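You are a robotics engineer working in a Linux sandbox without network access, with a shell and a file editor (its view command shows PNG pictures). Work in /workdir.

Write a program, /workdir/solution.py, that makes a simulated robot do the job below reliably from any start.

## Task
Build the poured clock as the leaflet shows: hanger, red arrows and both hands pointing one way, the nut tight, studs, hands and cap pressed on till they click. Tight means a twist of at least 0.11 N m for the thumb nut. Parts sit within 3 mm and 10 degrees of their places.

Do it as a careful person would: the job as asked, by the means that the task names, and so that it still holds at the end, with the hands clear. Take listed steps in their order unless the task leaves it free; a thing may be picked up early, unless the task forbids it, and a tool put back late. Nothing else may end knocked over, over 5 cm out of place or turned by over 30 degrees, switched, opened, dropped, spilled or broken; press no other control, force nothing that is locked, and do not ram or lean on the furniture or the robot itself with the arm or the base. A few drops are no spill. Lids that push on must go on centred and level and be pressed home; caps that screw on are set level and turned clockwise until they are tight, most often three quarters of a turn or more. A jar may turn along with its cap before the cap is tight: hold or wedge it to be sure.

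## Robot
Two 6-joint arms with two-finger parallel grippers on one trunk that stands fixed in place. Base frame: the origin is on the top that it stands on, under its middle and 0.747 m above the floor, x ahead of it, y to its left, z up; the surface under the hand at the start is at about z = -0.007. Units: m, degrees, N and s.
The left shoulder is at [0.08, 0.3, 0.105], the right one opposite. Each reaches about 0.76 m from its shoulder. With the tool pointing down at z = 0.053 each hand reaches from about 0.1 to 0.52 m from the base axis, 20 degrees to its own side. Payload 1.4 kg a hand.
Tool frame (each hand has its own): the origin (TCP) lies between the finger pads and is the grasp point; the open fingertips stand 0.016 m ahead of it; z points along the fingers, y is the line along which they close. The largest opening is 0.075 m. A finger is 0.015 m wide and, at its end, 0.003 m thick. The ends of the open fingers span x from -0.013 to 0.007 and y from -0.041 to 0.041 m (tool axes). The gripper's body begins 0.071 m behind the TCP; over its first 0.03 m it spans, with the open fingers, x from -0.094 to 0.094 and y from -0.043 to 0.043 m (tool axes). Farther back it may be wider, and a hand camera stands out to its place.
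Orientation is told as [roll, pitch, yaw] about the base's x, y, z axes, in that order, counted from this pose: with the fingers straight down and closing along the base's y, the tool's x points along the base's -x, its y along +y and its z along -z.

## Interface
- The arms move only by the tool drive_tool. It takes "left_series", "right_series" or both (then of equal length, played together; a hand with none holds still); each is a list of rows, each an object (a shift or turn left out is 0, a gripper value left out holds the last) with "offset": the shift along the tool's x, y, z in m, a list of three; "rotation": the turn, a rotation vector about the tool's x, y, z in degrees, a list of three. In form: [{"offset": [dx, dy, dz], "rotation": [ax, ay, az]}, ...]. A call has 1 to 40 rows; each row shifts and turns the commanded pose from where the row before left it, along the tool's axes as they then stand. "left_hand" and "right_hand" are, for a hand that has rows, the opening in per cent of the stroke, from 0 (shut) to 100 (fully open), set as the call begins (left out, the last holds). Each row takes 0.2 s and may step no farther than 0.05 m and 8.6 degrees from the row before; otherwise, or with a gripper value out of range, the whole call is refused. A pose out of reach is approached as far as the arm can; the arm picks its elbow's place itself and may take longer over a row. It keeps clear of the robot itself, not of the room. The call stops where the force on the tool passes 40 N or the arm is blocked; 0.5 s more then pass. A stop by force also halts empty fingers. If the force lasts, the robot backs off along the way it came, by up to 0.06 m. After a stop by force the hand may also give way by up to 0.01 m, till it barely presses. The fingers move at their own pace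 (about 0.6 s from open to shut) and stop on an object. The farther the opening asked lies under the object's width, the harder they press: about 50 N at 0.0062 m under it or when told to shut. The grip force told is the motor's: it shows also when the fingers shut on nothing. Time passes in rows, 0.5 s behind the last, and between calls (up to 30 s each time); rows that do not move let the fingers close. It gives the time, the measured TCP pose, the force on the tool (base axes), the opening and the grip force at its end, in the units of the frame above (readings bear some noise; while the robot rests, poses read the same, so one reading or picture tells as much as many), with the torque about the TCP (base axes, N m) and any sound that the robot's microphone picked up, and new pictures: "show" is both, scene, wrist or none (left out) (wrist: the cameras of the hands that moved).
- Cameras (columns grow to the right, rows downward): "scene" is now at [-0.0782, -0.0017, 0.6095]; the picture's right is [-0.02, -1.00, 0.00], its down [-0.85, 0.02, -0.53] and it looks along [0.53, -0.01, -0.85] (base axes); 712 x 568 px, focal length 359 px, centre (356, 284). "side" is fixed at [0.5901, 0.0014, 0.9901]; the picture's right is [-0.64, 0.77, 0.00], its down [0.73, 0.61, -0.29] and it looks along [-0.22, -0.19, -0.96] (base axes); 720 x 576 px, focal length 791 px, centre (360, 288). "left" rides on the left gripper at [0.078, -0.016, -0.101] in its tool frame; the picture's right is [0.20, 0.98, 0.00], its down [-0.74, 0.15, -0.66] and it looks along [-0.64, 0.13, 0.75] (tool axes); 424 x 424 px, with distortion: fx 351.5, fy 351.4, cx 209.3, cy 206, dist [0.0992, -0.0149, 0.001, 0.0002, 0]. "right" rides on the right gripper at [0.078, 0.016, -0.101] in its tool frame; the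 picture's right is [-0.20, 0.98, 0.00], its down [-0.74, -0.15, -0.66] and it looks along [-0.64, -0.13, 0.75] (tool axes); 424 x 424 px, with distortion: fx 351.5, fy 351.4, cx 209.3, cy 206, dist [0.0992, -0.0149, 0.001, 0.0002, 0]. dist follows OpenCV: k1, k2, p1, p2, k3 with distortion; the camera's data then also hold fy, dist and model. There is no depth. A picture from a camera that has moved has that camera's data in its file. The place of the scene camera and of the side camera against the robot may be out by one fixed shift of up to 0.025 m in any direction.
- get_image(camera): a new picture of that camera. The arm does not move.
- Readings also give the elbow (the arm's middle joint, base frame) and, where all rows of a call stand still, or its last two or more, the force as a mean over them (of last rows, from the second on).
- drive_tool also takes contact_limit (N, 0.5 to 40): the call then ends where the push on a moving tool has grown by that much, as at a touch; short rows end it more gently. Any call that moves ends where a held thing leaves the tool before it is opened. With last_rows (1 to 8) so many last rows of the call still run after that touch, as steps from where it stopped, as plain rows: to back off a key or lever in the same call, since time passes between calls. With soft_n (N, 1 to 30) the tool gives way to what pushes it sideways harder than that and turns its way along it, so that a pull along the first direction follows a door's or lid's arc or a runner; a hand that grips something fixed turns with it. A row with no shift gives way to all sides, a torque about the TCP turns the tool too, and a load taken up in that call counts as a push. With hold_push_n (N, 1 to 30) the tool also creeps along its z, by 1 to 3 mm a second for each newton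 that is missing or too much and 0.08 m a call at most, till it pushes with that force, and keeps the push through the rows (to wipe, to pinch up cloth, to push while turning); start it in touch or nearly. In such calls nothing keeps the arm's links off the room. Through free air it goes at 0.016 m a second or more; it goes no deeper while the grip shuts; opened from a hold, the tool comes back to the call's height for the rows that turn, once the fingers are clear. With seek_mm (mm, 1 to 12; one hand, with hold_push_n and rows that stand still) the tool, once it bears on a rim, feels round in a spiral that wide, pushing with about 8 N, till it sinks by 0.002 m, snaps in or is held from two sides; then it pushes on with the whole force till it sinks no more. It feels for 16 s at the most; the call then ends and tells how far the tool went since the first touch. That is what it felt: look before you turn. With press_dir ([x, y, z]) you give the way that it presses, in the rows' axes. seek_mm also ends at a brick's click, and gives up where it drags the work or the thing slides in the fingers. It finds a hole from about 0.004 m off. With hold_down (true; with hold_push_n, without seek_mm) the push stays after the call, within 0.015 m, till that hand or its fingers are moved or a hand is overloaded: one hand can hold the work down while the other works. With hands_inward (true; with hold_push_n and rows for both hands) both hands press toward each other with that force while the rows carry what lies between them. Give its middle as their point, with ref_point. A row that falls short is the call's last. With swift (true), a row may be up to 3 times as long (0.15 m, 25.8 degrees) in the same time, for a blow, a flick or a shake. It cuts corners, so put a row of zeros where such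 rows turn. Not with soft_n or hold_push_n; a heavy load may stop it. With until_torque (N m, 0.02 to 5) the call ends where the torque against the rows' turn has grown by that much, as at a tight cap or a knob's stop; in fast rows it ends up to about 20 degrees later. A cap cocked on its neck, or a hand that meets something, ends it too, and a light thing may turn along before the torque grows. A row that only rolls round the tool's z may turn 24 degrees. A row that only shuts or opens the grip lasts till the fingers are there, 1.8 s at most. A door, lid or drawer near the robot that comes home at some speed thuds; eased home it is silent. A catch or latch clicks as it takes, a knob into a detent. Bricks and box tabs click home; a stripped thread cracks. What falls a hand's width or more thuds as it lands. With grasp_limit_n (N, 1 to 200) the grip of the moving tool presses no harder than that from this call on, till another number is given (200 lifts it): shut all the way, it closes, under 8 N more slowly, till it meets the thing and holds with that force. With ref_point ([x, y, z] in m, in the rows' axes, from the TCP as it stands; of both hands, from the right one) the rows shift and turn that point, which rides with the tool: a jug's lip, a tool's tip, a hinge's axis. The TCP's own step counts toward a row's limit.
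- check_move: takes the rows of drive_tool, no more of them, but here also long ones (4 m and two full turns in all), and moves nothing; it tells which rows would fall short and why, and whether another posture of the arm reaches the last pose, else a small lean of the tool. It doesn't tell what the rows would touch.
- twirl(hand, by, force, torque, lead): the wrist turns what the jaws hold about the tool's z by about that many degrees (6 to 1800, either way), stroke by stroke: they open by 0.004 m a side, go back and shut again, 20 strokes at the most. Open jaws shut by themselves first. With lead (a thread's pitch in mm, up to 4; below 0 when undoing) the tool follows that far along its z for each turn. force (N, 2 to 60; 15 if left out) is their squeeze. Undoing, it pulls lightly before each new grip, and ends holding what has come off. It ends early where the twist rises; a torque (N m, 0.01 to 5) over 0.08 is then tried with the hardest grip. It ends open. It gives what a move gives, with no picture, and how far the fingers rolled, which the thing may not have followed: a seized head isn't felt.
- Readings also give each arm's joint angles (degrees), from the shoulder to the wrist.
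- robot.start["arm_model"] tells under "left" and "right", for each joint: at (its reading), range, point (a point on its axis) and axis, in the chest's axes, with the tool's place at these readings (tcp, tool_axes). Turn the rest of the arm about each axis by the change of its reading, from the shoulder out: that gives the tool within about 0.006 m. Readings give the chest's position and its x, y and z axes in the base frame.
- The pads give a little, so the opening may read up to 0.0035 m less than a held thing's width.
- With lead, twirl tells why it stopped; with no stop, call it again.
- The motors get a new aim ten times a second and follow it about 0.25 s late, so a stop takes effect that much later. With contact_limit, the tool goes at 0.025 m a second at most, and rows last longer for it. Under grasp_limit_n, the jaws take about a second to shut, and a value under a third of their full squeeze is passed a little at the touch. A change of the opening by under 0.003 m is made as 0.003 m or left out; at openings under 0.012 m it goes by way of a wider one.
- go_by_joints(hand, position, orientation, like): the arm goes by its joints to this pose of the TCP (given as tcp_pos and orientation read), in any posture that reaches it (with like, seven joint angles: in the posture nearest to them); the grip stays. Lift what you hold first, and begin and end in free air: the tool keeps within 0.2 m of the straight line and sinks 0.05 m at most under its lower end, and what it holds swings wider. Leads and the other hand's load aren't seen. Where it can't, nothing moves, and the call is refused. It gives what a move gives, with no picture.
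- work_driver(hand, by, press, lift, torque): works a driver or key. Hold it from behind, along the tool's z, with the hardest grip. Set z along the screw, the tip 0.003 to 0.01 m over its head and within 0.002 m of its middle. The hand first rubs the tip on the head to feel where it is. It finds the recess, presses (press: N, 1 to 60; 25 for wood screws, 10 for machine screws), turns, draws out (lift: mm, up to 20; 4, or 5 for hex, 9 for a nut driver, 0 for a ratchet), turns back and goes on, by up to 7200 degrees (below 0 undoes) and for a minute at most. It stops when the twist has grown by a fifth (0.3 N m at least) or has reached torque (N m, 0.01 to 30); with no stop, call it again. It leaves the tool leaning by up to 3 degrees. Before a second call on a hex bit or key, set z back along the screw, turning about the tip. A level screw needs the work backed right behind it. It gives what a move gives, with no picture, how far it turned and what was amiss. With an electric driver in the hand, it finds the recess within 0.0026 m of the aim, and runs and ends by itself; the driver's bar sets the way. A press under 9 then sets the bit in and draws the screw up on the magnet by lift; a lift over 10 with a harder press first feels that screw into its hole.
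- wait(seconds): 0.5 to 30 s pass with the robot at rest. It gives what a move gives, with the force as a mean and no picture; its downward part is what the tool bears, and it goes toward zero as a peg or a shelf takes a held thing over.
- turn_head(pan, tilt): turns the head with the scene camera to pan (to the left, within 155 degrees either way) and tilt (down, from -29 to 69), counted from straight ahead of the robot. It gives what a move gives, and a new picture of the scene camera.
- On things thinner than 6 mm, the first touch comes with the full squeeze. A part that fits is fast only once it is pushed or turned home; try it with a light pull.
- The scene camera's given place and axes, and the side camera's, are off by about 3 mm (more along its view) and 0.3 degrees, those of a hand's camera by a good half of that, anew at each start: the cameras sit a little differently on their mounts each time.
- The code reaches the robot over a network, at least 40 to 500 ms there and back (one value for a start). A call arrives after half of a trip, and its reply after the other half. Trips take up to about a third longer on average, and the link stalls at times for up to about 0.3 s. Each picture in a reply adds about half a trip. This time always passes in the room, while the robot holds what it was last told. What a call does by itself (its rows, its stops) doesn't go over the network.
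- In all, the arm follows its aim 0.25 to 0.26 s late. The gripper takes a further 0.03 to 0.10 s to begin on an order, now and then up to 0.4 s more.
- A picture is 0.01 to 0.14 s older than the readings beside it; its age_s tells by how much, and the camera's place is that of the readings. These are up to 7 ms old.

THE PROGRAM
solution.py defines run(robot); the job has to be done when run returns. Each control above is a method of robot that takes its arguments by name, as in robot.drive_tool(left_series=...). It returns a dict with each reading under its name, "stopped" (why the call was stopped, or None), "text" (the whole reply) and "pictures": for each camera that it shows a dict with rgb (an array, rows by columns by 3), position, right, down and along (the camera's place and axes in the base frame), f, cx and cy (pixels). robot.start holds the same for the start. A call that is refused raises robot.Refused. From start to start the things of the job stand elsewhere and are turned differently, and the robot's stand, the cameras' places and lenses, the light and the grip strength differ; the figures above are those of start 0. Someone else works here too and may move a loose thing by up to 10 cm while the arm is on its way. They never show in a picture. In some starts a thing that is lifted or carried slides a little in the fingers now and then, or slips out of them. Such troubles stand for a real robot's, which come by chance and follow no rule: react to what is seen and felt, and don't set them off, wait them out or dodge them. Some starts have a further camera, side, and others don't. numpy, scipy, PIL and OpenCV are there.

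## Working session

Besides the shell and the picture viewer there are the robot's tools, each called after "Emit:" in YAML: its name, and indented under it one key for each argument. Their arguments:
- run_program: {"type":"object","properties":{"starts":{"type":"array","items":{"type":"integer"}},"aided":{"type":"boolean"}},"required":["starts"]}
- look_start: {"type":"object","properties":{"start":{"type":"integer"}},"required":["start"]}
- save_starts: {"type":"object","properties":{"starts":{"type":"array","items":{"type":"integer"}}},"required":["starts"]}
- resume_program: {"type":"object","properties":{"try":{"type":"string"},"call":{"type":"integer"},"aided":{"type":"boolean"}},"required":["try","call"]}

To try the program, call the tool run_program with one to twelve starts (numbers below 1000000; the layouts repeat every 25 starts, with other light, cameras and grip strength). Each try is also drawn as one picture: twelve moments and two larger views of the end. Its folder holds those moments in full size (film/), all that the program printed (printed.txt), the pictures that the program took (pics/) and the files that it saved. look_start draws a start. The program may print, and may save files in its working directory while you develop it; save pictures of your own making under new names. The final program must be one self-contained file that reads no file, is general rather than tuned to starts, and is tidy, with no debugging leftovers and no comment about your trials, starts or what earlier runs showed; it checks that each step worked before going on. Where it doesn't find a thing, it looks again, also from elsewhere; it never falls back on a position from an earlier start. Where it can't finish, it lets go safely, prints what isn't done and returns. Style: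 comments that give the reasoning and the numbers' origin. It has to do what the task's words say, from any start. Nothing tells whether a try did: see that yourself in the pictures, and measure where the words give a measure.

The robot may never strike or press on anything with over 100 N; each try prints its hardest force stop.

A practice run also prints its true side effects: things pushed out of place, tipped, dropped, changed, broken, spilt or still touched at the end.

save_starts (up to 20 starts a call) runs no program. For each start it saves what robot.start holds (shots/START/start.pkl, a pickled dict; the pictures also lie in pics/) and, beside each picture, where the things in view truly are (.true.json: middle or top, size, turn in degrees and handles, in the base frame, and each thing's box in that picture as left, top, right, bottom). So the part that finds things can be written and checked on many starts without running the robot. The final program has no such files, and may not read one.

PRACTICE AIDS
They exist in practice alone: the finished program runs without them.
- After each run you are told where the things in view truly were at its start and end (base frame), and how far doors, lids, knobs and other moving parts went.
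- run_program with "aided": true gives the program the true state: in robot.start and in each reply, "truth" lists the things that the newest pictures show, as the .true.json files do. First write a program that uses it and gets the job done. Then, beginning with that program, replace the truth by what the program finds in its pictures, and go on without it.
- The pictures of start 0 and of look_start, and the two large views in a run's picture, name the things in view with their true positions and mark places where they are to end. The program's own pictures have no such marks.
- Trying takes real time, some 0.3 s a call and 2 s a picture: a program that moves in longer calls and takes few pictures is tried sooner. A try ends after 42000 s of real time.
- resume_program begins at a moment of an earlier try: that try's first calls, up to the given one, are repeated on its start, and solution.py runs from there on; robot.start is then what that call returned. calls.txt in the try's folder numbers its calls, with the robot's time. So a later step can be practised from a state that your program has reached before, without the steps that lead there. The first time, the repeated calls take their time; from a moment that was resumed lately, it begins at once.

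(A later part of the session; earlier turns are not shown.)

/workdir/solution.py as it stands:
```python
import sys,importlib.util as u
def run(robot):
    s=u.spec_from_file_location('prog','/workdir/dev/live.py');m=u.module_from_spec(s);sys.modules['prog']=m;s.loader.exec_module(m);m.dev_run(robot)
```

```bash
cd /workdir; ls; wc -l src/*.py; cat dev/build.py; cat dev/G; cat dev/resume.txt
```

```text
dev
pics
runs
shots
solution.py
src
start0
v
   142 src/a_base.py
   261 src/b_shapes.py
   108 src/c_belief.py
   272 src/d_vision.py
   229 src/e_arm.py
   191 src/f_world.py
   205 src/g_motion.py
   209 src/h_search.py
   249 src/i_planning.py
   322 src/j_handling.py
   127 src/k_job.py
  2315 total
"""python dev/build.py [final] [main file]  ->  solution.py ; always writes dev/prog.py (importable dev build)"""
import glob,sys,re
src='\n\n'.join(open(f).read() for f in sorted(glob.glob('/workdir/src/*.py')))
open('/workdir/dev/prog.py','w').write(src+'\n\n'+open('/workdir/dev/hooks.py').read())
if 'final' in sys.argv:
    open('/workdir/solution.py','w').write(''.join(l for l in src.splitlines(True) if not l.rstrip().endswith('#dev')))
elif len(sys.argv)>1:
    extra=open('/workdir/dev/'+sys.argv[1]).read() if sys.argv[1].endswith('.py') else ''
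    open('/workdir/dev/live.py','w').write(open('/workdir/dev/prog.py').read()+'\n'+extra)
    open('/workdir/solution.py','w').write("import sys,importlib.util as u\ndef run(robot):\n    s=u.spec_from_file_location('prog','/workdir/dev/live.py');m=u.module_from_spec(s);sys.modules['prog']=m;s.loader.exec_module(m);m.dev_run(robot)\n")
#!/usr/bin/env python
"""G RUNGLOB from to [kinds: c=moves p=pictures m=miss] [names to keep in pictures]"""
import sys,glob,re
a=sys.argv+['']*5;on=False;out=''
for l in open(sorted(glob.glob('/workdir/runs/'+a[1]))[-1]+'/log.txt'):
    first=not on and re.search(a[2] or '.',l);on=on or first
    if not on: continue
    s=re.sub(r'\s+',' ',l).strip().replace('[ ','[').replace(' ]',']');s=re.sub(r'(\d)\.(?=[ \]])',r'\1',s);s=re.sub(r'(\d)\.0\b',r'\1',s)
    if re.match(r'p\d+:',s):
        if 'p' in a[4]:
            it=re.findall(r'(\w+!?)\((\d+) (\S+) (\S+) m(\S+?)\)(\*?)',s);out+='\n'+s.split()[0]+' '.join(f"{n}({c} {sh.lstrip('0')} m{m}){st}" for n,c,sh,co,m,st in it if not a[5] or n[:3] in a[5])
    elif re.match(r'c\d+ ',s):
        if 'c' in a[4] or 'heard' in s or 'leant' in s: out+='\n'+re.sub(r"\{'(left|right)_hand[^}]*\}",'',s)[:190]
    elif s.startswith('miss'):
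        if 'm' in a[4]: out+=' '+re.sub(r'(\.\d)\d',r'\1',s)
    elif s.startswith('off'): out+=' '+re.sub(r'(\.\d)\d',r'\1',s[4:])
    elif s.startswith('TRUE'):
        if 't' in a[4]: out+='\n'+re.sub(r' z \[[^]]*\]','',s[5:])
    elif not s.startswith(('specks','spin costs')): out+='\n'+re.sub(r' cpu \d+s','',s)[:200]
    if not first and a[3] and re.search(a[3],l): break
print(out.strip())
036_start2 231
```

```bash
cd /workdir; cat src/a_base.py src/b_shapes.py
```

```text
"""Builds the poured clock of the leaflet.

The arms are soft and their readings are some degrees out, while the parts fit within
tenths of a millimetre. So one Kalman filter keeps the errors of both arms and of the
cameras together with the poses of all things, and every picture updates it by fitting the
things' edges. Each part is brought over its seat by that filter, finds the last half
millimetre by touch, and is looked at again before the next one is taken.

Lengths are millimetres and angles radians, except at the robot's interface.
"""
import contextlib
import copy
import itertools
import re

import cv2
import numpy as np
from numpy.linalg import inv, norm
from scipy.spatial import ConvexHull
from scipy.spatial.transform import Rotation

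DEG = np.pi / 180
X, Y, Z = range(3)


class Trouble(Exception):
    """A step did not work out; it may be tried again."""


class Stopped(Trouble):
    """The robot ended a move early."""


class NoWay(Trouble):
    """Something stands between an arm and its goal."""


# ------------------------------------------------------------------ poses

def shift(x=0.0, y=0.0, z=0.0):
    pose = np.eye(4)
    pose[:3, 3] = x, y, z
    return pose


def turn(axis, angle):
    """The pose turned about one axis; an array of angles gives an array of poses."""
    pose = np.tile(np.eye(4), np.shape(angle) + (1, 1))
    a, b = (axis + 1) % 3, (axis + 2) % 3
    pose[..., a, a] = pose[..., b, b] = np.cos(angle)
    pose[..., b, a] = np.sin(angle)
    pose[..., a, b] = -np.sin(angle)
    return pose


def twist(six):
    """Shift and rotation vector as a pose."""
    six = np.asarray(six, float)
    pose = np.tile(np.eye(4), six.shape[:-1] + (1, 1))
    pose[..., :3, :3] = Rotation.from_rotvec(six[..., 3:]).as_matrix()
    pose[..., :3, 3] = six[..., :3]
    return pose


def untwist(pose):
    return np.r_[pose[:3, 3], Rotation.from_matrix(pose[:3, :3]).as_rotvec()]


def apply(pose, points):
    return points @ np.swapaxes(pose[..., :3, :3], -1, -2) + pose[..., None, :3, 3]


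def adjoint(pose):
    """Carries a small twist from the pose's own axes to the axes it is given in."""
    out = np.zeros((6, 6))
    out[:3, :3] = out[3:, 3:] = pose[:3, :3]
    out[:3, 3:] = np.cross(pose[:3, 3], pose[:3, :3].T).T
    return out


def wrap(angle):
    return (angle + np.pi) % (2 * np.pi) - np.pi


def yaw_of(pose):
    return np.arctan2(pose[1, 0] - pose[0, 1], pose[0, 0] + pose[1, 1])


def tilt_of(pose):
    return np.arccos(np.clip(pose[2, 2], -1, 1))


def upright(pose):
    """The pose with its tilt taken out."""
    return shift(*pose[:3, 3]) @ turn(Z, yaw_of(pose))


# ------------------------------------------------------------------ arm kinematics

# Offset and axis of each joint, and the joints' ranges, as in robot.start["arm_model"].
# The fingers stand 44 mm off the last joint's axis.
LINKS = [((60, 0, 105), Z), ((20, 0, 0), Y), ((0, 0, 264), Y),
         ((-60, 0, 245), Y), ((0, 0, 74), X), ((0, 0, 0), Z)]
TCP = np.array([44, 0, 166.2])
ARM_Y = 300
RANGES = DEG * np.array([[-148, -88, 2, -88, -88, -118], [148, 118, 175, 88, 88, 118]])
STRAIGHT = np.arctan2(60, 245)          # the elbow's reading with the arm stretched out
STROKE = 75
DOWN = turn(Y, np.pi)                   # the tool's axes with the fingers straight down


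def link_poses(side, joints):
    """Poses of the six links and of the tool; side is 1 for the left arm, -1 for the right."""
    pose, poses = shift(y=side * ARM_Y), []
    for k, (offset, axis) in enumerate(LINKS):
        pose = pose @ shift(*offset) @ turn(axis, joints[..., k])
        poses.append(pose)
    return poses + [pose @ shift(*TCP)]


def joints_for(side, tool):
    """Closed-form joint angles with the elbow up; NaN where a pose is out of reach."""
    wrist = tool[..., :3, 3] - tool[..., :3, :3] @ TCP - LINKS[0][0] - [0, side * ARM_Y, 0]
    swivel = np.arctan2(wrist[..., 1], wrist[..., 0])
    hand = turn(Z, -swivel) @ tool
    pitch = np.arctan2(hand[..., 0, 2], hand[..., 2, 2]) % (2 * np.pi)
    out = norm(wrist[..., :2], axis=-1) - 20 - 74 * np.sin(pitch)
    up = wrist[..., 2] - 74 * np.cos(pitch)
    upper, fore = 264, np.hypot(245, 60)
    cosine = (out ** 2 + up ** 2 - upper ** 2 - fore ** 2) / (2 * upper * fore)
    bend = np.arccos(np.where(abs(cosine) < 1.004, np.clip(cosine, -1, 1), np.nan))
    shoulder = np.arctan2(out, up) - np.arctan2(fore * np.sin(bend), upper + fore * cosine)
    elbow = bend + STRAIGHT
    return np.stack([swivel, shoulder, elbow, pitch - shoulder - elbow,
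                     np.arcsin(np.clip(-hand[..., 1, 2], -1, 1)),
                     np.arctan2(hand[..., 1, 0], hand[..., 1, 1])], -1)


def joint_room(joints):
    """How far the joint nearest to its end stop is from it; negative if out of reach."""
    room = np.minimum(joints - RANGES[0], RANGES[1] - joints).min(-1)
    return np.nan_to_num(room, nan=-1.0)
# ------------------------------------------------------------------ shapes

TABLE, GREY, DARK, PAPER, WOOD, GOLD, RED, BLUE = range(8)      # colour classes


def box(x0, x1, y0, y1):
    (x0, x1), (y0, y1) = sorted((x0, x1)), sorted((y0, y1))
    return np.array([[x0, y0], [x1, y0], [x1, y1], [x0, y1]], float)


def circle(diameter, x=0.0, y=0.0, corners=32):
    """A polygon whose sides touch the circle."""
    angle = (np.arange(corners) + 0.5) * 2 * np.pi / corners
    return [x, y] + diameter / 2 / np.cos(np.pi / corners) * np.c_[np.cos(angle), np.sin(angle)]


def grid(xs, ys):
    return np.array(list(itertools.product(xs, ys)), float)


def at_height(outline, z):
    return np.c_[outline, np.full(len(outline), z)]


class Shape:
    """What a thing looks like: edge points, convex solids and spots of known colour."""

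    def __init__(self, spacing):
        self.spacing = spacing
        self.edges = np.zeros((0, 13))      # point, direction, both faces' normals, is it sharp
        self.spots = np.zeros((0, 5))       # point, colour class, weight (below 0: not this class)
        self.solids = []                    # each as its planes' equations and its corners
        self.corners = np.zeros((0, 3))

    @property
    def middle(self):
        return (self.corners.min(0) + self.corners.max(0)) / 2

    def line(self, start, end, left=(0, 0, 1), right=(0, 0, 1), sharp=True):
        way = np.subtract(end, start)
        count = max(1, round(norm(way) / self.spacing))
        points = start + np.outer((np.arange(count) + 0.5) / count, way)
        rest = np.tile(np.r_[way / norm(way), left, right, sharp], (count, 1))
        self.edges = np.r_[self.edges, np.c_[points, rest]]
        return self

    def mark(self, outline, z):
        """An outline on a level face: a print or the mouth of a hole."""
        points = at_height(outline, z)
        for start, end in zip(points, np.roll(points, -1, 0)):
            self.line(start, end)
        return self

    def bore(self, diameter, height, x=0.0, y=0.0):
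        """A hole right through: one sees the near half of its top and the far half of its foot."""
        outline = circle(diameter, x, y, 24)
        for start, end in zip(outline, np.roll(outline, -1, 0)):
            inward = [*([x, y] - (start + end) / 2), 0]
            self.line([*start, height], [*end, height], (0, 0, 1), inward, False)
            self.line([*start, 0], [*end, 0], (0, 0, -1), inward, False)
        return self

    def solid(self, corners):
        self.solids.append((np.unique(ConvexHull(corners).equations.round(5), axis=0), corners))
        self.corners = np.r_[self.corners, corners]
        return self

    def loft(self, levels):
        """A convex body through (outline, height, sharp) levels. Edges that are not sharp,
        or have no contrast across them, count only where they form the silhouette."""
        rings = np.array([at_height(outline, z) for outline, z, _ in levels])
        ahead = np.roll(rings, -1, 1)
        faces = np.cross(ahead[:-1] - rings[:-1], rings[1:] - rings[:-1])
        faces /= norm(faces, axis=2, keepdims=True)
        lid = np.broadcast_to([0.0, 0.0, 1.0], faces[:1].shape)
        faces = np.r_[-lid, faces, lid]
        for level, k in np.ndindex(rings.shape[:2]):
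            below, above = faces[level], faces[level + 1]
            self.line(rings[level, k], ahead[level, k], below[k], above[k], levels[level][2])
            if level:
                self.line(rings[level - 1, k], rings[level, k], below[k - 1], below[k], False)
        return self.solid(rings[:, ::max(1, rings.shape[1] // 16)].reshape(-1, 3))

    def prism(self, outline, z0, z1, sharp_top=True):
        return self.loft([(outline, z0, False), (outline, z1, sharp_top)])

    def lathe(self, profile):
        return self.loft([(circle(diameter), z, False) for diameter, z in profile])

    def colour(self, kind, points, z, weight=1.0):
        points = at_height(np.reshape(points, (-1, 2)), z)
        rest = np.tile([kind, weight / len(points)], (len(points), 1))
        self.spots = np.r_[self.spots, np.c_[points, rest]]
        return self

    def arrow(self, half_width, base, tip, z, weight):
        outline = np.array([[-half_width, base], [half_width, base], [0, tip]])
        return self.mark(outline, z).colour(RED, 0.3 * outline + 0.7 * outline.mean(0), z, weight)


# All sizes below were measured by fitting these shapes to close pictures of the kit.
# Each thing's origin is under its axis, and its arrow or tip points along +y.

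def holder_shape():
    shape = Shape(4).prism(box(-85, 85, -75, 100), 0, 11.7).arrow(11.8, 80.4, 97.1, 12, 0.5)
    bracket = [(34.7, -34.7), (34.7, 34.7), (14.1, 34.7), (14.1, 28.8),
               (28.8, 28.8), (28.8, -28.8), (14.1, -28.8), (14.1, -34.7)]
    for sx in (-1, 1):
        shape.mark(np.multiply(bracket, [sx, 1]), 18.2)
        bars = [box(sx * 28.8, sx * 34.7, -34.7, 34.7)]
        for sy in (-1, 1):
            shape.prism(circle(13.7, sx * 46.1, sy * 46.1), 12, 33)
            bars.append(box(sx * 14.1, sx * 28.8, sy * 28.8, sy * 34.7))
        for bar in bars:
            shape.solid(np.r_[at_height(bar, 12), at_height(bar, 18.2)])
    plate = np.r_[grid((-73, 73), (-63, -25, 12, 50, 88)), grid((-30, 30), (-63, 88)), [[0, 62]]]
    around = np.r_[grid((-99, 99), (-55, 12, 80)), grid((-65, 0, 65), (-89, 114))]
    return shape.colour(GREY, plate, 12).colour(GREY, around, 12, -0.7)


def board_shape():
    shape = Shape(4).prism(box(-90, 90, -110, 110), 0, 7.6).prism(box(-80, 80, -42, -18), 8, 18)
    for y in (20, 50):
        shape.prism(box(-19.9, 79.7, y - 3.8, y + 3.8), 8, 17.7)
    for x in (-60, -20, 20, 60):
        shape.mark(circle(6.6, x, -30, 16), 18)
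    for name in ("hanger", "rubber washer", "steel washer", "thumb nut"):
        for diameter, top in ((12, 17.7), (6, 24.5)):           # a pedestal and its peg
            outline = circle(diameter, *ON_BOARD[name][:2], 8)
            shape.solid(np.r_[at_height(outline, 8), at_height(outline, top)])
    wood = np.r_[grid((-80, 80), (-100, -60, 0, 60, 100)), grid((-30, 25), (-55, 0, 100))]
    around = np.r_[grid((-104, 104), (-90, 0, 90)), grid((-70, 0, 70), (-124, 124))]
    return shape.colour(WOOD, wood, 8).colour(WOOD, around, 8, -0.7)


def dial_shape():
    shape = Shape(3).prism(circle(150, corners=96), 0, 5, False).mark(circle(8.6), 5)
    for hour in range(12):
        outline = box(-1.2, 1.2, 56.9, 69.2) if hour % 3 else circle(6.5, 0, 60, 24)
        shape.mark(outline @ turn(Z, hour * 30 * DEG)[:2, :2], 5)
    shape.colour(BLUE, np.r_[circle(125, corners=12), circle(40, corners=5)], 5)
    shape.colour(BLUE, circle(178, corners=12), 5, -0.7).colour(BLUE, [0, 37.5], 5, -0.3)
    shape.colour(GOLD, circle(124, corners=12) @ turn(Z, 15 * DEG)[:2, :2], 5, 0.01)
    return shape.arrow(6.1, 33.1, 46, 5, 0.5)


def movement_shape():
    def square(inset):                  # 56 mm wide; chamfers stand in for its rounded edges
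        corners = circle(2 * (2.75 - inset), corners=8)
        return corners + 25.25 * np.sign(corners)

    shape = Shape(2).loft([(square(inset), z, False)
                           for inset, z in ((1.8, 0), (0, 1.8), (0, 15.3), (1.8, 17.1))])
    for (_, z0), (diameter, z1) in zip([(0, 17.2)] + SHAFT, SHAFT):
        shape.prism(circle(diameter, corners=16), z0, z1, False)
    shape.colour(DARK, np.r_[grid((-20, 20), (-20, 0, 20)), [[0, -20]]], 17.1)
    shape.colour(GOLD, [0, 0], 25, 0.01)
    return shape.colour(DARK, circle(104, corners=10), 10, -1).arrow(7.4, 16, 26.5, 17.2, 0.8)


def washer_shape(diameter, height, kind):
    shape = Shape(1).prism(circle(diameter, corners=48), 0, height, False)
    shape.bore(8.6, height).colour(kind, circle(diameter / 2 + 4.3, corners=8), height)
    return shape.colour(kind, circle(diameter + 12, corners=8), height / 2, -0.7)


def nut_shape():
    shape = Shape(1).prism(circle(22.5, corners=48), 0, 8).mark(circle(8.5), 8)
    return shape.colour(GOLD, circle(16, corners=8), 8).colour(GOLD, circle(40, corners=8), 4, -0.7)


def hanger_shape():
    shape = Shape(1.5).prism(box(-11, 11, -12, 46), 0, 1.2, False)
    shape.prism(box(-5.9, 5.9, 46, 60), 0, 1.2, False)
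    shape.bore(8.6, 1.2).bore(5.3, 1.2, 0, 53)
    shape.colour(GREY, grid((-7, 7), (-7, 10, 25, 40)), 1.2)
    return shape.colour(GREY, grid((-17, 17), (-7, 10, 25, 40)), 0, -0.7)


def hand_shape(hole, half_width, widest, length, kind):
    blade = [(3, 6), (half_width, widest), (0, length), (-half_width, widest), (-3, 6)]
    shape = Shape(1.5).prism(circle(15), 0, 6.5).mark(circle(hole, corners=24), 6.5)
    shape.prism(np.array(blade), 0, 1.3, False)
    along = np.linspace(12, 0.87 * length, 5)
    shape.colour(kind, grid([0], along), 1.3, 0.6).colour(kind, circle(10, corners=6), 6.5, 0.4)
    return shape.colour(kind, grid((-13, 13), along), 0, -0.7)


def knob_shape(profile, kind):
    """A stud or the cap: 12 mm wide and round."""
    top = profile[-1][1]
    shape = Shape(1).lathe(profile).colour(kind, circle(5, corners=6), top)
    shape.colour(kind, circle(10, corners=6), profile[0][1])
    return shape.colour(kind, circle(30, corners=8), top - 5, -0.7)


def leaflet_shape():
    """An A3 sheet that leans back on its foot; the origin is under its front edge."""
    foot, top = box(-210, 210, 0, 136), box(-210, 210, 134, 136)
    shape = Shape(6).loft([(foot, 0, False), (top, 265, False)])
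    shape.solid(np.r_[at_height(box(-210, 210, 0, 195), 0), at_height(foot, 3)])
    for part in (0.07, 0.36, 0.65, 0.94):
        y, z = [134 * part - 1], 265 * part
        shape.colour(PAPER, grid(np.linspace(-195, 195, 7), y), z, 0.25)
        shape.colour(PAPER, grid((-232, 232), y), z, -0.08)
    shape.colour(PAPER, grid((-150, 0, 150), [145]), 287, -0.2)
    return shape.colour(TABLE, grid(np.linspace(-195, 195, 7), [-14]), 0, 0.4)


def finger_outline(opening):
    """Lines of both fingers that their camera sees against the background, in tool axes."""
    lines = ([(6, 0, 13.8), (-3.2, 0, 13.8)],
             [(-4.23, 0, 13.8), (-20.4, 0.29, -4), (-36.4, 1.4, -22), (-51.55, 2.5, -38)],
             [(7, 2.92, 13), (7.1, 7.52, -13.2), (7.2, 20.7, -45)],
             [(7, 0.4, 13.8), (7, 2.2, 13.8)])
    shape = Shape(1.5)
    for side, line in itertools.product((-1, 1), lines):
        points = np.add(line, [0, opening / 2, 0]) * [1, side, 1]
        for start, end in zip(points, points[1:]):
            shape.line(start, end, (1, 0, 0), (1, 0, 0))
    return shape


# The movement's shaft from the thread up to the pin: diameter and height of each step.
SHAFT = [(7.7, 33.5), (7.3, 39), (5.9, 45.4), (3.9, 52.2), (2.2, 57)]
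# Where the parts lie on the parts board, 18 mm over its underside: x, y and turn.
ON_BOARD = {"hanger": (-60, 30, 0), "rubber washer": (-60, -85, 0),
            "steel washer": (-10, -85, 0), "thumb nut": (40, -85, 0),
            "hour hand": (5, 88, np.pi), "minute hand": (55, 88, np.pi)}
SHAPES = {
    "holder": holder_shape(), "board": board_shape(), "dial": dial_shape(),
    "movement": movement_shape(), "leaflet": leaflet_shape(), "hanger": hanger_shape(),
    "puck": Shape(3).prism(circle(76, corners=64), 0, 35).colour(WOOD, circle(50, corners=8), 35),
    "rubber washer": washer_shape(24, 3, DARK), "steel washer": washer_shape(20, 1.6, GREY),
    "thumb nut": nut_shape(),
    "hour hand": hand_shape(6, 6.4, 27.7, 40, GREY),
    "minute hand": hand_shape(4.2, 4.4, 47.6, 68, GOLD),
    "stud": knob_shape([(12, 4.6), (12, 12.2), (11.1, 13.3), (9, 13.7)], GOLD)
    .lathe([(3.5, 0), (6, 1.8), (6, 4.6)]),
    "cap": knob_shape([(12, 0), (12, 9), (6, 12.2)], RED),
}
KNOBS = ("stud", "cap")
ROUND = KNOBS + ("rubber washer", "steel washer", "thumb nut")
PRESSED = KNOBS + ("hour hand", "minute hand")
# The leaflet's steps in their order. For each part: the height of its seat on what takes it
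# (the nut's is the top of the thread), the height over that below which it has passed every
# edge on which it can catch, and the height at which the hand aims.
SEATS = {"movement": (12, 2.5, -2), "hanger": (17.1, 9, 4.5), "rubber washer": (18.3, 11, 5),
         "dial": (21.2, 15, 12.5), "steel washer": (26.2, 7, 4), "thumb nut": (33.5, 2.8, -2),
         "stud": (0.4, 2.4, -3), "hour hand": (39, 4, -2), "minute hand": (45.4, 4.2, -2),
         "cap": (52.2, 2.5, -3)}
NUT_DOWN = 27.7                         # the nut's height on the movement when it is tight


def resting_poses(thing):
    """How a thing can rest on a level face: upright, and a knob also on its side or head."""
    if thing.name not in KNOBS:
        return [np.eye(4)]
    height = thing.shape.corners[:, Z].max()
    return [np.eye(4), shift(z=6) @ turn(Y, np.pi / 2) @ shift(z=-height / 2),
            shift(z=height) @ turn(Y, np.pi)]
```

```bash
cd /workdir; cat src/j_handling.py src/k_job.py
```

```text
# ------------------------------------------------------------------ taking and setting down

GRASP_TOLERANCE = (1.5, 1.5, 1.2)       # about the scatter with which the soft joints come to rest
PUSHES = (2, 8, 14, 20, 25, 29, 32)     # N; push fits take 5 to about 25
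MOST_WRIST_TORQUE = 4500                # N mm; it winds the soft wrist up by 26 degrees
TIGHT = 0.16                            # N m; the task asks for 0.11


class Handler(Planner):
    @staticmethod
    def above(arm, tool, height):
        """The tool raised. At the end of the arm's reach it also comes nearer, close to the
        robot it goes ahead, and failing that it rises less."""
        inward = (arm.axis - tool[:2, 3]) / norm(arm.axis - tool[:2, 3])
        drifts = [*np.outer([0, 0.15, 0.3, 0.6], inward), (0.4, 0), (0.9, 0)]
        for share, drift in itertools.product((1, 0.7, 0.4), drifts):
            pose = shift(*np.multiply([*drift, share], height)) @ tool
            if joint_room(joints := arm.joints_at(pose)) > DEG and arm.allows(joints[None]):
                return pose
        return raised(tool, 10)

    def rise(self, arm, straight, more=22):
        clear = self.above(arm, arm.pose, straight + 4)
        arm.follow([*between(arm.pose, clear, 6), *between(clear, self.above(arm, clear, more), 9)],
                   False)

    def expect(self, arm, *things):
        """Looks, and makes sure of these things or of something that lies on them."""
        seen = self.look(arm)
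        for thing in things:
            if not any(other is thing or other.rests_on(thing) for other in seen):
                raise Trouble(f"the {thing.name} is not seen where it should be")

    def close_in(self, arm, goal, tolerance):
        """Moves and looks until the tool is within the tolerance of goal(). The joints stick
        and slip, so each try is a new draw; the tolerance widens a little with each."""
        for attempt in range(7):
            arm.move(goal())
            self.look(arm)
            miss = goal()[:3, 3] - arm.pose[:3, 3]
            log("   miss", miss)  #dev
            if (abs(miss) < np.multiply(tolerance, 1 + 0.12 * attempt)).all():
                return
        if norm(miss) > 4:
            raise Trouble(f"the {arm.name} hand does not get to where it is sent")

    @staticmethod
    def holds(arm, part):
        """The pads give, so the opening reads up to 3.5 mm under the width."""
        return -4.2 < arm.opening - HOLDS[part.name][0] < 2.5

    def shut(self, arm, part, force=200):
        arm.set_opening(0, grasp_limit_n=15 if part.name == "rubber washer" else force)
        if arm.opening > HOLDS[part.name][0]:
            arm.set_opening(0)
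        if not self.holds(arm, part):
            raise Trouble(f"the fingers did not close on the {part.name}")

    def grasp(self, part, arm, grip):
        top, gap = self.station_of(part).top, gap_for(part.name)
        self.travel(arm, self.above(arm, part.pose @ grip, max(30, top + 12)), gap + 8)
        self.expect(arm, part)
        arm.move(raised(part.pose @ grip, 10), opening=gap)
        self.look(arm)
        self.close_in(arm, lambda: part.pose @ grip, GRASP_TOLERANCE)
        self.shut(arm, part)
        if part.root is not part:
            part.root.loosen(doubt(0.3, 0, 0, 0.2))
        # The closing pads push the part to their middle and turn its faces along theirs.
        local = part.within(arm)
        across, middle = local[Y, :3], np.array([*grip[:2, 3] * (part.name == "hanger"),
                                                 max(0, HOLDS[part.name][1])])
        face = np.round(across) if part.name in ("movement", "hanger") else across * [1, 1, 0]
        part.hand_over(arm, shift(*middle - across * (local @ [*middle, 1])[Y])
                       @ twist([0, 0, 0, *np.cross(face / norm(face), across)]) @ shift(*-middle))
        part.loosen(doubt(0.4, 0.25, 1, 1))
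        arm.held = part

    def take(self, part, arm, grip):
        top = self.station_of(part).top
        self.grasp(part, arm, grip)
        self.rise(arm, top)
        self.look(arm)
        log("   in hand", untwist(grip @ part.within(arm)) * [1, 1, 1, 57, 57, 57])  #dev

    @staticmethod
    def rocking(tool):
        """The dial's rim is taken with the hand pitched, and the closing fingers rock it up
        over the puck's far edge, 113 mm away. Gives the shift with which the hand follows."""
        normal = tool[:3, Y] * np.sign(tool[Z, Y])
        sine = norm(normal[:2])
        return 113 * np.r_[normal[:2] / sine * (1 - normal[Z]), sine] - RIM_DROP * normal

    def take_dial(self, dial, arm, grip):
        self.travel(arm, dial.pose @ grip @ shift(z=-RIM_WAY), gap_for("dial"))
        self.expect(arm, dial)
        self.close_in(arm, lambda: dial.pose @ grip @ shift(z=10 - RIM_WAY), 2)
        self.close_in(arm, lambda: dial.pose @ grip, 1.8)
        normal = grip[:3, Y] * np.sign(grip[Z, Y])
        ahead = turn(Z, np.arctan2(normal[Y], normal[X]))
        dial.hand_over(arm, ahead @ rim_tip(np.arccos(normal[Z])) @ inv(ahead))
        dial.loosen(doubt(2, 0.5, 1, 2))
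        arm.held = dial
        arm.move(shift(*self.rocking(arm.pose)) @ arm.pose, 10, opening=14)
        self.shut(arm, dial)
        self.kit["puck"].loosen(doubt(2))
        self.rise(arm, 0)
        self.look(arm)

    def lower(self, arm, station, place):
        """Feeds the held part down to place(). The holes have tenths of a millimetre to spare,
        less than the arm can aim; so a part that catches is eased in, or lifted and set again."""
        part, bias = arm.held, np.zeros(3)

        def tool(height):
            return shift(*bias) @ raised(place(), height) @ inv(part.within(arm))

        def offset():
            self.look(arm)
            log("   off", (part.pose - place())[:3, 3])  #dev
            return (part.pose - place())[:3, 3]

        self.close_in(arm, lambda: tool(station.top + 5), (1.2, 1.2, 2.5))
        off, caught = (part.pose - place())[:3, 3], False
        for _ in range(16):
            target = max(station.aim, off[Z] - (6 if caught else 9))
            heights = np.arange(target, off[Z] + 4 * caught, 2.5)[::-1]
            if caught:
                heights = [off[Z] + 5] * 2 + [*heights]
            arm.follow([tool(height) for height in heights], False)
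            off = offset()
            bias = np.clip(bias - 0.3 * off * [1, 1, 0], -2.5, 2.5)
            caught, ledge, heading = off[Z] > target + 3, off[Z], np.arctan2(-off[Y], -off[X])
            for way in (heading, heading + np.pi):
                if caught and off[Z] > station.end and not arm.clicked:
                    self.ease_in(arm, way)
                    log("   off ~")  #dev
                    off = offset()
                    caught = off[Z] > ledge - 1.5
            if off[Z] <= station.end and target < station.aim + 2 or arm.clicked:
                if norm(off[:2]) > 4:
                    raise Trouble(f"the {part.name} went down beside its place")
                return
        raise Trouble(f"the {part.name} does not go into its place")

    @staticmethod
    def ease_in(arm, heading):
        """Slides a part over the edge it has caught on, tipped so that one side dips in and
        stops it at the right place, and levels it there. A peg dips its front, a ring its back."""
        part = arm.held
        if part.name == "movement":             # corner first
            corner = yaw_of(part.pose) + np.pi / 4
            heading = corner + np.pi / 2 * round((heading - corner) / (np.pi / 2))
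        ahead, across = turn(Z, heading)[:3, :2].T
        tip = (4 if part.name in ("movement", "stud") else -4) * DEG
        force, tipped, twisted = np.array([[0, 0.7, 1.4, 1.8, 1.8, 1.4, 1.2, 1.2, 1.2, 1.2, 0.5, 0],
                                           [0.6, 1, 1, 1, 1, 0.5, 0, 0, 0, 0, 0, 0],
                                           [0, 0, 0, 0, 0, 2, 2, 0.7, -0.7, -2, 0, 0]])[..., None]
        arm.push(part.pose[:3, 3], force * ahead - [0, 0, 4], tipped * tip * across + twisted * [0, 0, DEG])

    def press(self, arm):
        """Pushes the held part down with a slight wobble, ever harder, until it clicks."""
        wobble = 1.2 * DEG * np.array([[1, 0, 0], [0, 1, 0], [-1, 0, 0], [0, -1, 0], [0, 0, 0]])
        point, start, force = arm.held.pose[:3, 3], arm.joints, 2
        # The studs' holes lie outside the holder's posts, so the clock would tip. A push toward
        # the middle sets the movement against the far bracket, where friction then locks it.
        inward = 3.5 / 60 * (self.kit["dial"].pose[:3, 3] - point) * [1, 1, 0]
        lever = norm((link_poses(arm.side, start)[3][:3, 3] - point)[:2])
        for harder in PUSHES:
            if not arm.clicked and harder * lever < MOST_WRIST_TORQUE:
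                forces = inward - np.outer(np.linspace(force, harder, 5), [0, 0, 1])
                arm.push(point, forces, wobble, start)
                force = harder
        log("   press", force, arm.clicked, round(lever))  #dev
        arm.push(point, np.outer(np.linspace(force, 0, 5), [0, 0, -1]), start=start)
        if arm.clicked:
            self.done.append(arm.held)

    def put(self, arm, station, local):
        part = arm.held
        if not station:
            raise Trouble(f"the {part.name} can't be set down as it is held")

        def place():
            return station.parent.pose @ local

        self.travel(arm, self.above(arm, raised(place(), station.top + 6) @ inv(part.within(arm)), 14))
        self.expect(arm, *[] if station.parent is self.table else [station.parent.root])
        arm.clicked = False
        self.lower(arm, station, place)
        if station.is_seat and part.name in PRESSED:
            self.press(arm)
        self.let_go(arm, station)

    def let_go(self, arm, station):
        part, arm.held = arm.held, None
        part.hand_over(station.parent)
        if part.name != "dial":
            arm.set_opening(gap_for(part.name) + 2)
            self.rise(arm, station.top, 28)
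        else:
            if station.is_seat:
                arm.set_opening(23)     # the lower finger just clears the holder's posts
            else:
                arm.move(shift(*-self.rocking(arm.pose)) @ arm.pose, 8, opening=14)
                arm.set_opening(gap_for("dial"))
            arm.move(arm.pose @ shift(z=-RIM_WAY), 6, free=False)
            self.rise(arm, 0, 50)
        self.settle(part, station, arm)

    def settle(self, part, station, arm):
        """Finds where a part that was let go of has come to rest: in place, or caught over it."""
        spin = turn(Z, yaw_of(inv(station.local) @ part.local @ inv(station.lying)))
        yaw = 0 if part.name in ROUND and station.is_seat else 3
        caught = station.parent, part.local, doubt(1, 2, 3, yaw)
        part.put(station.parent, station.local @ spin @ station.lying,
                 doubt(0.35 if station.top else 2, 0.3, 0.3, yaw, station.lying))
        part.root.loosen(doubt(0.3, 0, 0, 0.2, part.root.local))
        if station.is_seat and part.name.endswith("washer"):
            self.look(arm)              # it was seen going down round the shaft, and can't leave it
        elif not self.confirm(part, arm):
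            if not (self.last and self.try_poses(self.last, part, [caught])[0] > 0):
                raise Trouble(f"the {part.name} is not seen where it was set down")

    def strokes(self, point, opening, without):
        """The arm that can turn farthest about the vertical through a point, and its tool's
        poses about that point, counter-clockwise and 8 degrees apart."""
        best = 0, None, None
        for arm in self.arms:
            relief = self.relief(arm, without)
            for lean in (0, 10, -10, 20, 30, 40):
                tools = turn(Z, np.arange(0, 720, 8) * DEG) @ pinch(1.5, lean * DEG)
                cost = self.awkwardness(arm, relief, shift(*point) @ tools, opening, 8)
                ends = np.flatnonzero(np.isinf(cost))
                for first, last in zip(ends + 1, ends[1:]):
                    merit = (1 / (1 + 0.1 * cost[first:last])).sum()
                    if last - first > 3 and merit > best[0]:
                        best = merit, arm, tools[first:last]
        if not best[0]:
            raise Trouble("no hand can turn there")
        return best[1:]

    def spin_dial(self, angle):
        """Turns the dial where it lies, by pressing on it with the open fingertips."""
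        dial = self.kit["dial"]
        goal, on_puck = yaw_of(dial.within(dial.parent)) + angle, dial.root is dial
        arm, tools = self.strokes(raised(dial.pose, 5)[:3, 3], 72, [dial])
        span = 8 * DEG * (len(tools) - 2)

        def tool(yaw, height):
            return shift(*raised(dial.pose, 5 + height)[:3, 3]) @ turn(Z, yaw) @ tools[len(tools) // 2]

        for _ in range(4 + int(abs(angle) / span)):
            swing = np.clip(wrap(goal - yaw_of(dial.within(dial.parent))), -span, span)
            log("   spin", round(swing / DEG, 1)), log_truth(dial, self.kit["puck"])  #dev
            if abs(swing) < (5 if on_puck else 2.5) * DEG:
                return
            self.travel(arm, self.above(arm, tool(-swing / 2, 0), 45), 72)
            self.expect(arm, dial)
            self.close_in(arm, lambda: tool(-swing / 2, 5), (1.5, 1.5, 2.5))
            arm.move(tool(-swing / 2, -3), 3)
            # It slides easily while it turns, which is used to keep it over the puck's middle.
            top = raised(dial.pose, 5)[:3, 3]
            inward = np.clip(0.15 * (self.kit["puck"].middle - top)[:2], -1.5, 1.5)
            force = [*inward, -12] if on_puck else [0, 0, -7]
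            arm.push(top, np.outer([0.5, 1, 1], force))         # now both fingers bear
            angles = np.r_[np.linspace(0, swing, 3 + int(abs(swing) / (6 * DEG))), [swing] * 3]
            arm.push(top, np.outer([1] * (len(angles) - 2) + [0.5, 0], force), np.outer(angles, [0, 0, 1]))
            dial.hand_over(dial.parent, turn(Z, swing))
            dial.loosen(doubt(3 * on_puck, 0, 0, 5))
            self.rise(arm, 30)
            if not self.confirm(dial):
                raise Trouble("the dial's arrow is not seen")
        raise Trouble("the dial does not follow the fingers")

    def tighten(self):
        """Screws the nut down in strokes about the true vertical, until two strokes in a row
        end on its torque. It has 6 mm to go with a pitch of 1 mm."""
        nut, movement, dial = (self.kit[name] for name in ("thumb nut", "movement", "dial"))
        gap = gap_for(nut.name)
        arm, tools = self.strokes(raised(movement.pose, NUT_DOWN + 3.5)[:3, 3], gap, [nut])
        turned, stops, back = 0, 0, None

        def grips(height):
            return shift(*raised(nut.pose, 3.5 + height)[:3, 3]) @ tools

        while turned < 12 * 360:
            if back is None:
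                self.travel(arm, self.above(arm, grips(0)[-1], 35), gap)
            else:
                arm.follow([*between(arm.pose, grips(6)[back]), *grips(6)[back:]], False)
            self.expect(arm, movement.root)
            drift, height = yaw_of(dial.within(movement)), nut.within(movement)[Z, 3] - NUT_DOWN
            log("   stroke", turned, stops, f"height {height:.1f} drift {drift / DEG:.1f}"), log_truth(nut, dial)  #dev
            if stops >= 2 and height < 1.5:
                return self.rise(arm, 30)
            if abs(drift) > 4.5 * DEG and not stops and height > 0.5:   # the loose dial creeps
                self.rise(arm, 30)
                self.spin_dial(-drift)
                turned, back = turned + 200, None
                continue
            self.close_in(arm, lambda: grips(0)[-1], (1.5, 1.5, 1.5))
            self.shut(arm, nut, 7)      # slowly: a jerk would turn the movement under the dial
            arm.drive([arm.aim], 0, grasp_limit_n=200)
            # A light push starts the thread; near the end short rows keep the stop gentle.
            way = grips(-4 if height > 4.5 else -2.5)[::-1]
            if height < 1.5:
                way = np.concatenate([between(*ends, turn_step=4.5 * DEG) for ends in zip(way, way[1:])])
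            try:
                arm.follow(way, False, until_torque=TIGHT)
                stops = 0
            except Stopped as stop:
                stops += "torque" in str(stop)
            arm.set_opening(gap)
            back = norm(tools[:, :3, :3] - arm.pose[:3, :3], axis=(1, 2)).argmin()
            angle = 8 * (len(tools) - 1 - back)
            turned += max(angle, 100)
            nut.hand_over(movement, shift(z=-np.clip(height, 0, angle / 360)))
            nut.loosen(doubt(0.05, 0.3))
            dial.loosen(doubt(0.1, 0, 0, 1))
            movement.loosen(doubt(0.3, 0, 0, 0.3))
        raise Trouble("the thumb nut does not get tight")
# ------------------------------------------------------------------ the job

class Job(Handler):
    def is_home(self, part):
        """Whether the part sits in its seat, within about half of what the task allows."""
        for seat in self.seats(part):
            error = inv(seat.local) @ part.within(seat.parent)
            if part.name == "thumb nut":            # anywhere on the thread
                error[Z, 3] = max(error[Z, 3], 0)
            if (norm(error[:3, 3]) < 2 and tilt_of(error) < 6 * DEG and part.parent is seat.parent
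                    and (part.name in ROUND + ("dial",) or abs(yaw_of(error)) < 4 * DEG)):
                return True
        return False

    def carry(self, part):
        """Brings the part to its seat, or one station nearer to it."""
        seats = self.seats(part)
        if isinstance(part.parent, Arm):
            arm, stations = part.parent, seats
        else:
            if part.name == "dial" and (angle := self.best_spin(seats[0])):
                self.spin_dial(angle)
            stations, cost, arm, grip = self.plan(part, seats)
            if cost == np.inf:
                raise Trouble(f"no hand can take the {part.name}")
            (self.take_dial if part.name == "dial" else self.take)(part, arm, grip)
            log_truth(part), checkpoint(self, "held " + part.name)  #dev
        station, local = self.choose_place(arm, stations)
        if not station:
            station, local = self.choose_place(arm, self.plan(part, seats, detour=True)[0])
        self.put(arm, station, local)
        if station.is_seat and part.name in PRESSED and part not in self.done:
            self.press_again(part, station)
        log_truth(part), checkpoint(self, "put " + part.name)  #dev

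    def press_again(self, part, seat):
        """The grip in which the part came was too slanted or too deep to press it home."""
        _, cost, arm, grip = self.plan(part, [seat])
        if cost < np.inf:
            self.grasp(part, arm, raised(grip, 0.7))
            arm.clicked = False
            self.press(arm)
        if part not in self.done:
            raise Trouble(f"the {part.name} did not click")
        self.let_go(arm, seat)

    def withdraw(self):
        """Gets the hands out of whatever they were doing."""
        for arm in self.arms:
            if arm.held and not self.holds(arm, arm.held):
                print(f"the {arm.held.name} has left the fingers")
                part, arm.held = arm.held, None
                parent, z = self.support(part.pose[:3, 3], part)
                pose = upright(part.pose)
                pose[Z, 3] = z
                part.put(parent, inv(parent.pose) @ pose, doubt(6, 0.3, 0.5, 10))
            if not self.is_parked(arm):
                if not arm.held:
                    arm.set_opening(arm.opening + 12)
                    if abs(arm.pose[Z, Y]) > 0.7:           # a finger may be under the dial
                        arm.move(arm.pose @ shift(z=-RIM_WAY), 6, free=False)
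                self.rise(arm, 35)

    def mount(self, part):
        troubles = 0
        for _ in range(14):
            try:
                if self.unsure:
                    self.withdraw()
                    self.locate(self.kit["holder"])
                    if not isinstance(part.parent, Arm) and part not in self.done:
                        self.locate(part)
                    self.unsure = False
                if part in self.done:
                    return
                if part.name in PRESSED or not self.is_home(part):
                    self.carry(part)
                    continue
                if part.name == "dial":
                    self.spin_dial(-yaw_of(part.within(self.kit["movement"])))
                elif part.name == "thumb nut":
                    self.tighten()
                self.done.append(part)
            except Trouble as trouble:
                print(trouble)
                log("TROUBLE", trouble)  #dev
                self.unsure, troubles = True, troubles + 1
                checkpoint(self, "trouble")  #dev
                if troubles > 6:
                    break
                if troubles > DEV.patience: break  #dev
        raise Trouble(f"the {part.name} could not be put in its place")

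    def clear_hands(self):
        """Sets down what a hand still holds, and takes both hands out of the way."""
        with contextlib.suppress(Trouble):
            self.withdraw()
            for arm in self.arms:
                if arm.held:
                    rests = self.rests(arm.held, self.seats(arm.held)[0])
                    self.put(arm, *self.choose_place(arm, rests))
        for arm in self.arms:
            with contextlib.suppress(Trouble):
                if arm.held:
                    arm.held = None
                    self.withdraw()
                self.park(arm)

    def build(self):
        parts = [thing for name in SEATS for thing in self.things if thing.name == name]
        try:
            if self.kit["holder"].parent: self.survey = int  #dev
            self.survey()
            checkpoint(self, "surveyed")  #dev
            for part in parts:
                if part.name == DEV.until: break  #dev
                self.unsure |= not part.parent
                self.mount(part)
        except Trouble as trouble:
            print(f"Stopping: {trouble}.")
        self.clear_hands()
        left = [part.name for part in parts if part not in self.done]
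        print("Not done: " + ", ".join(left) if left else "The clock is built.")


def run(robot):
    Job(robot).build()
```

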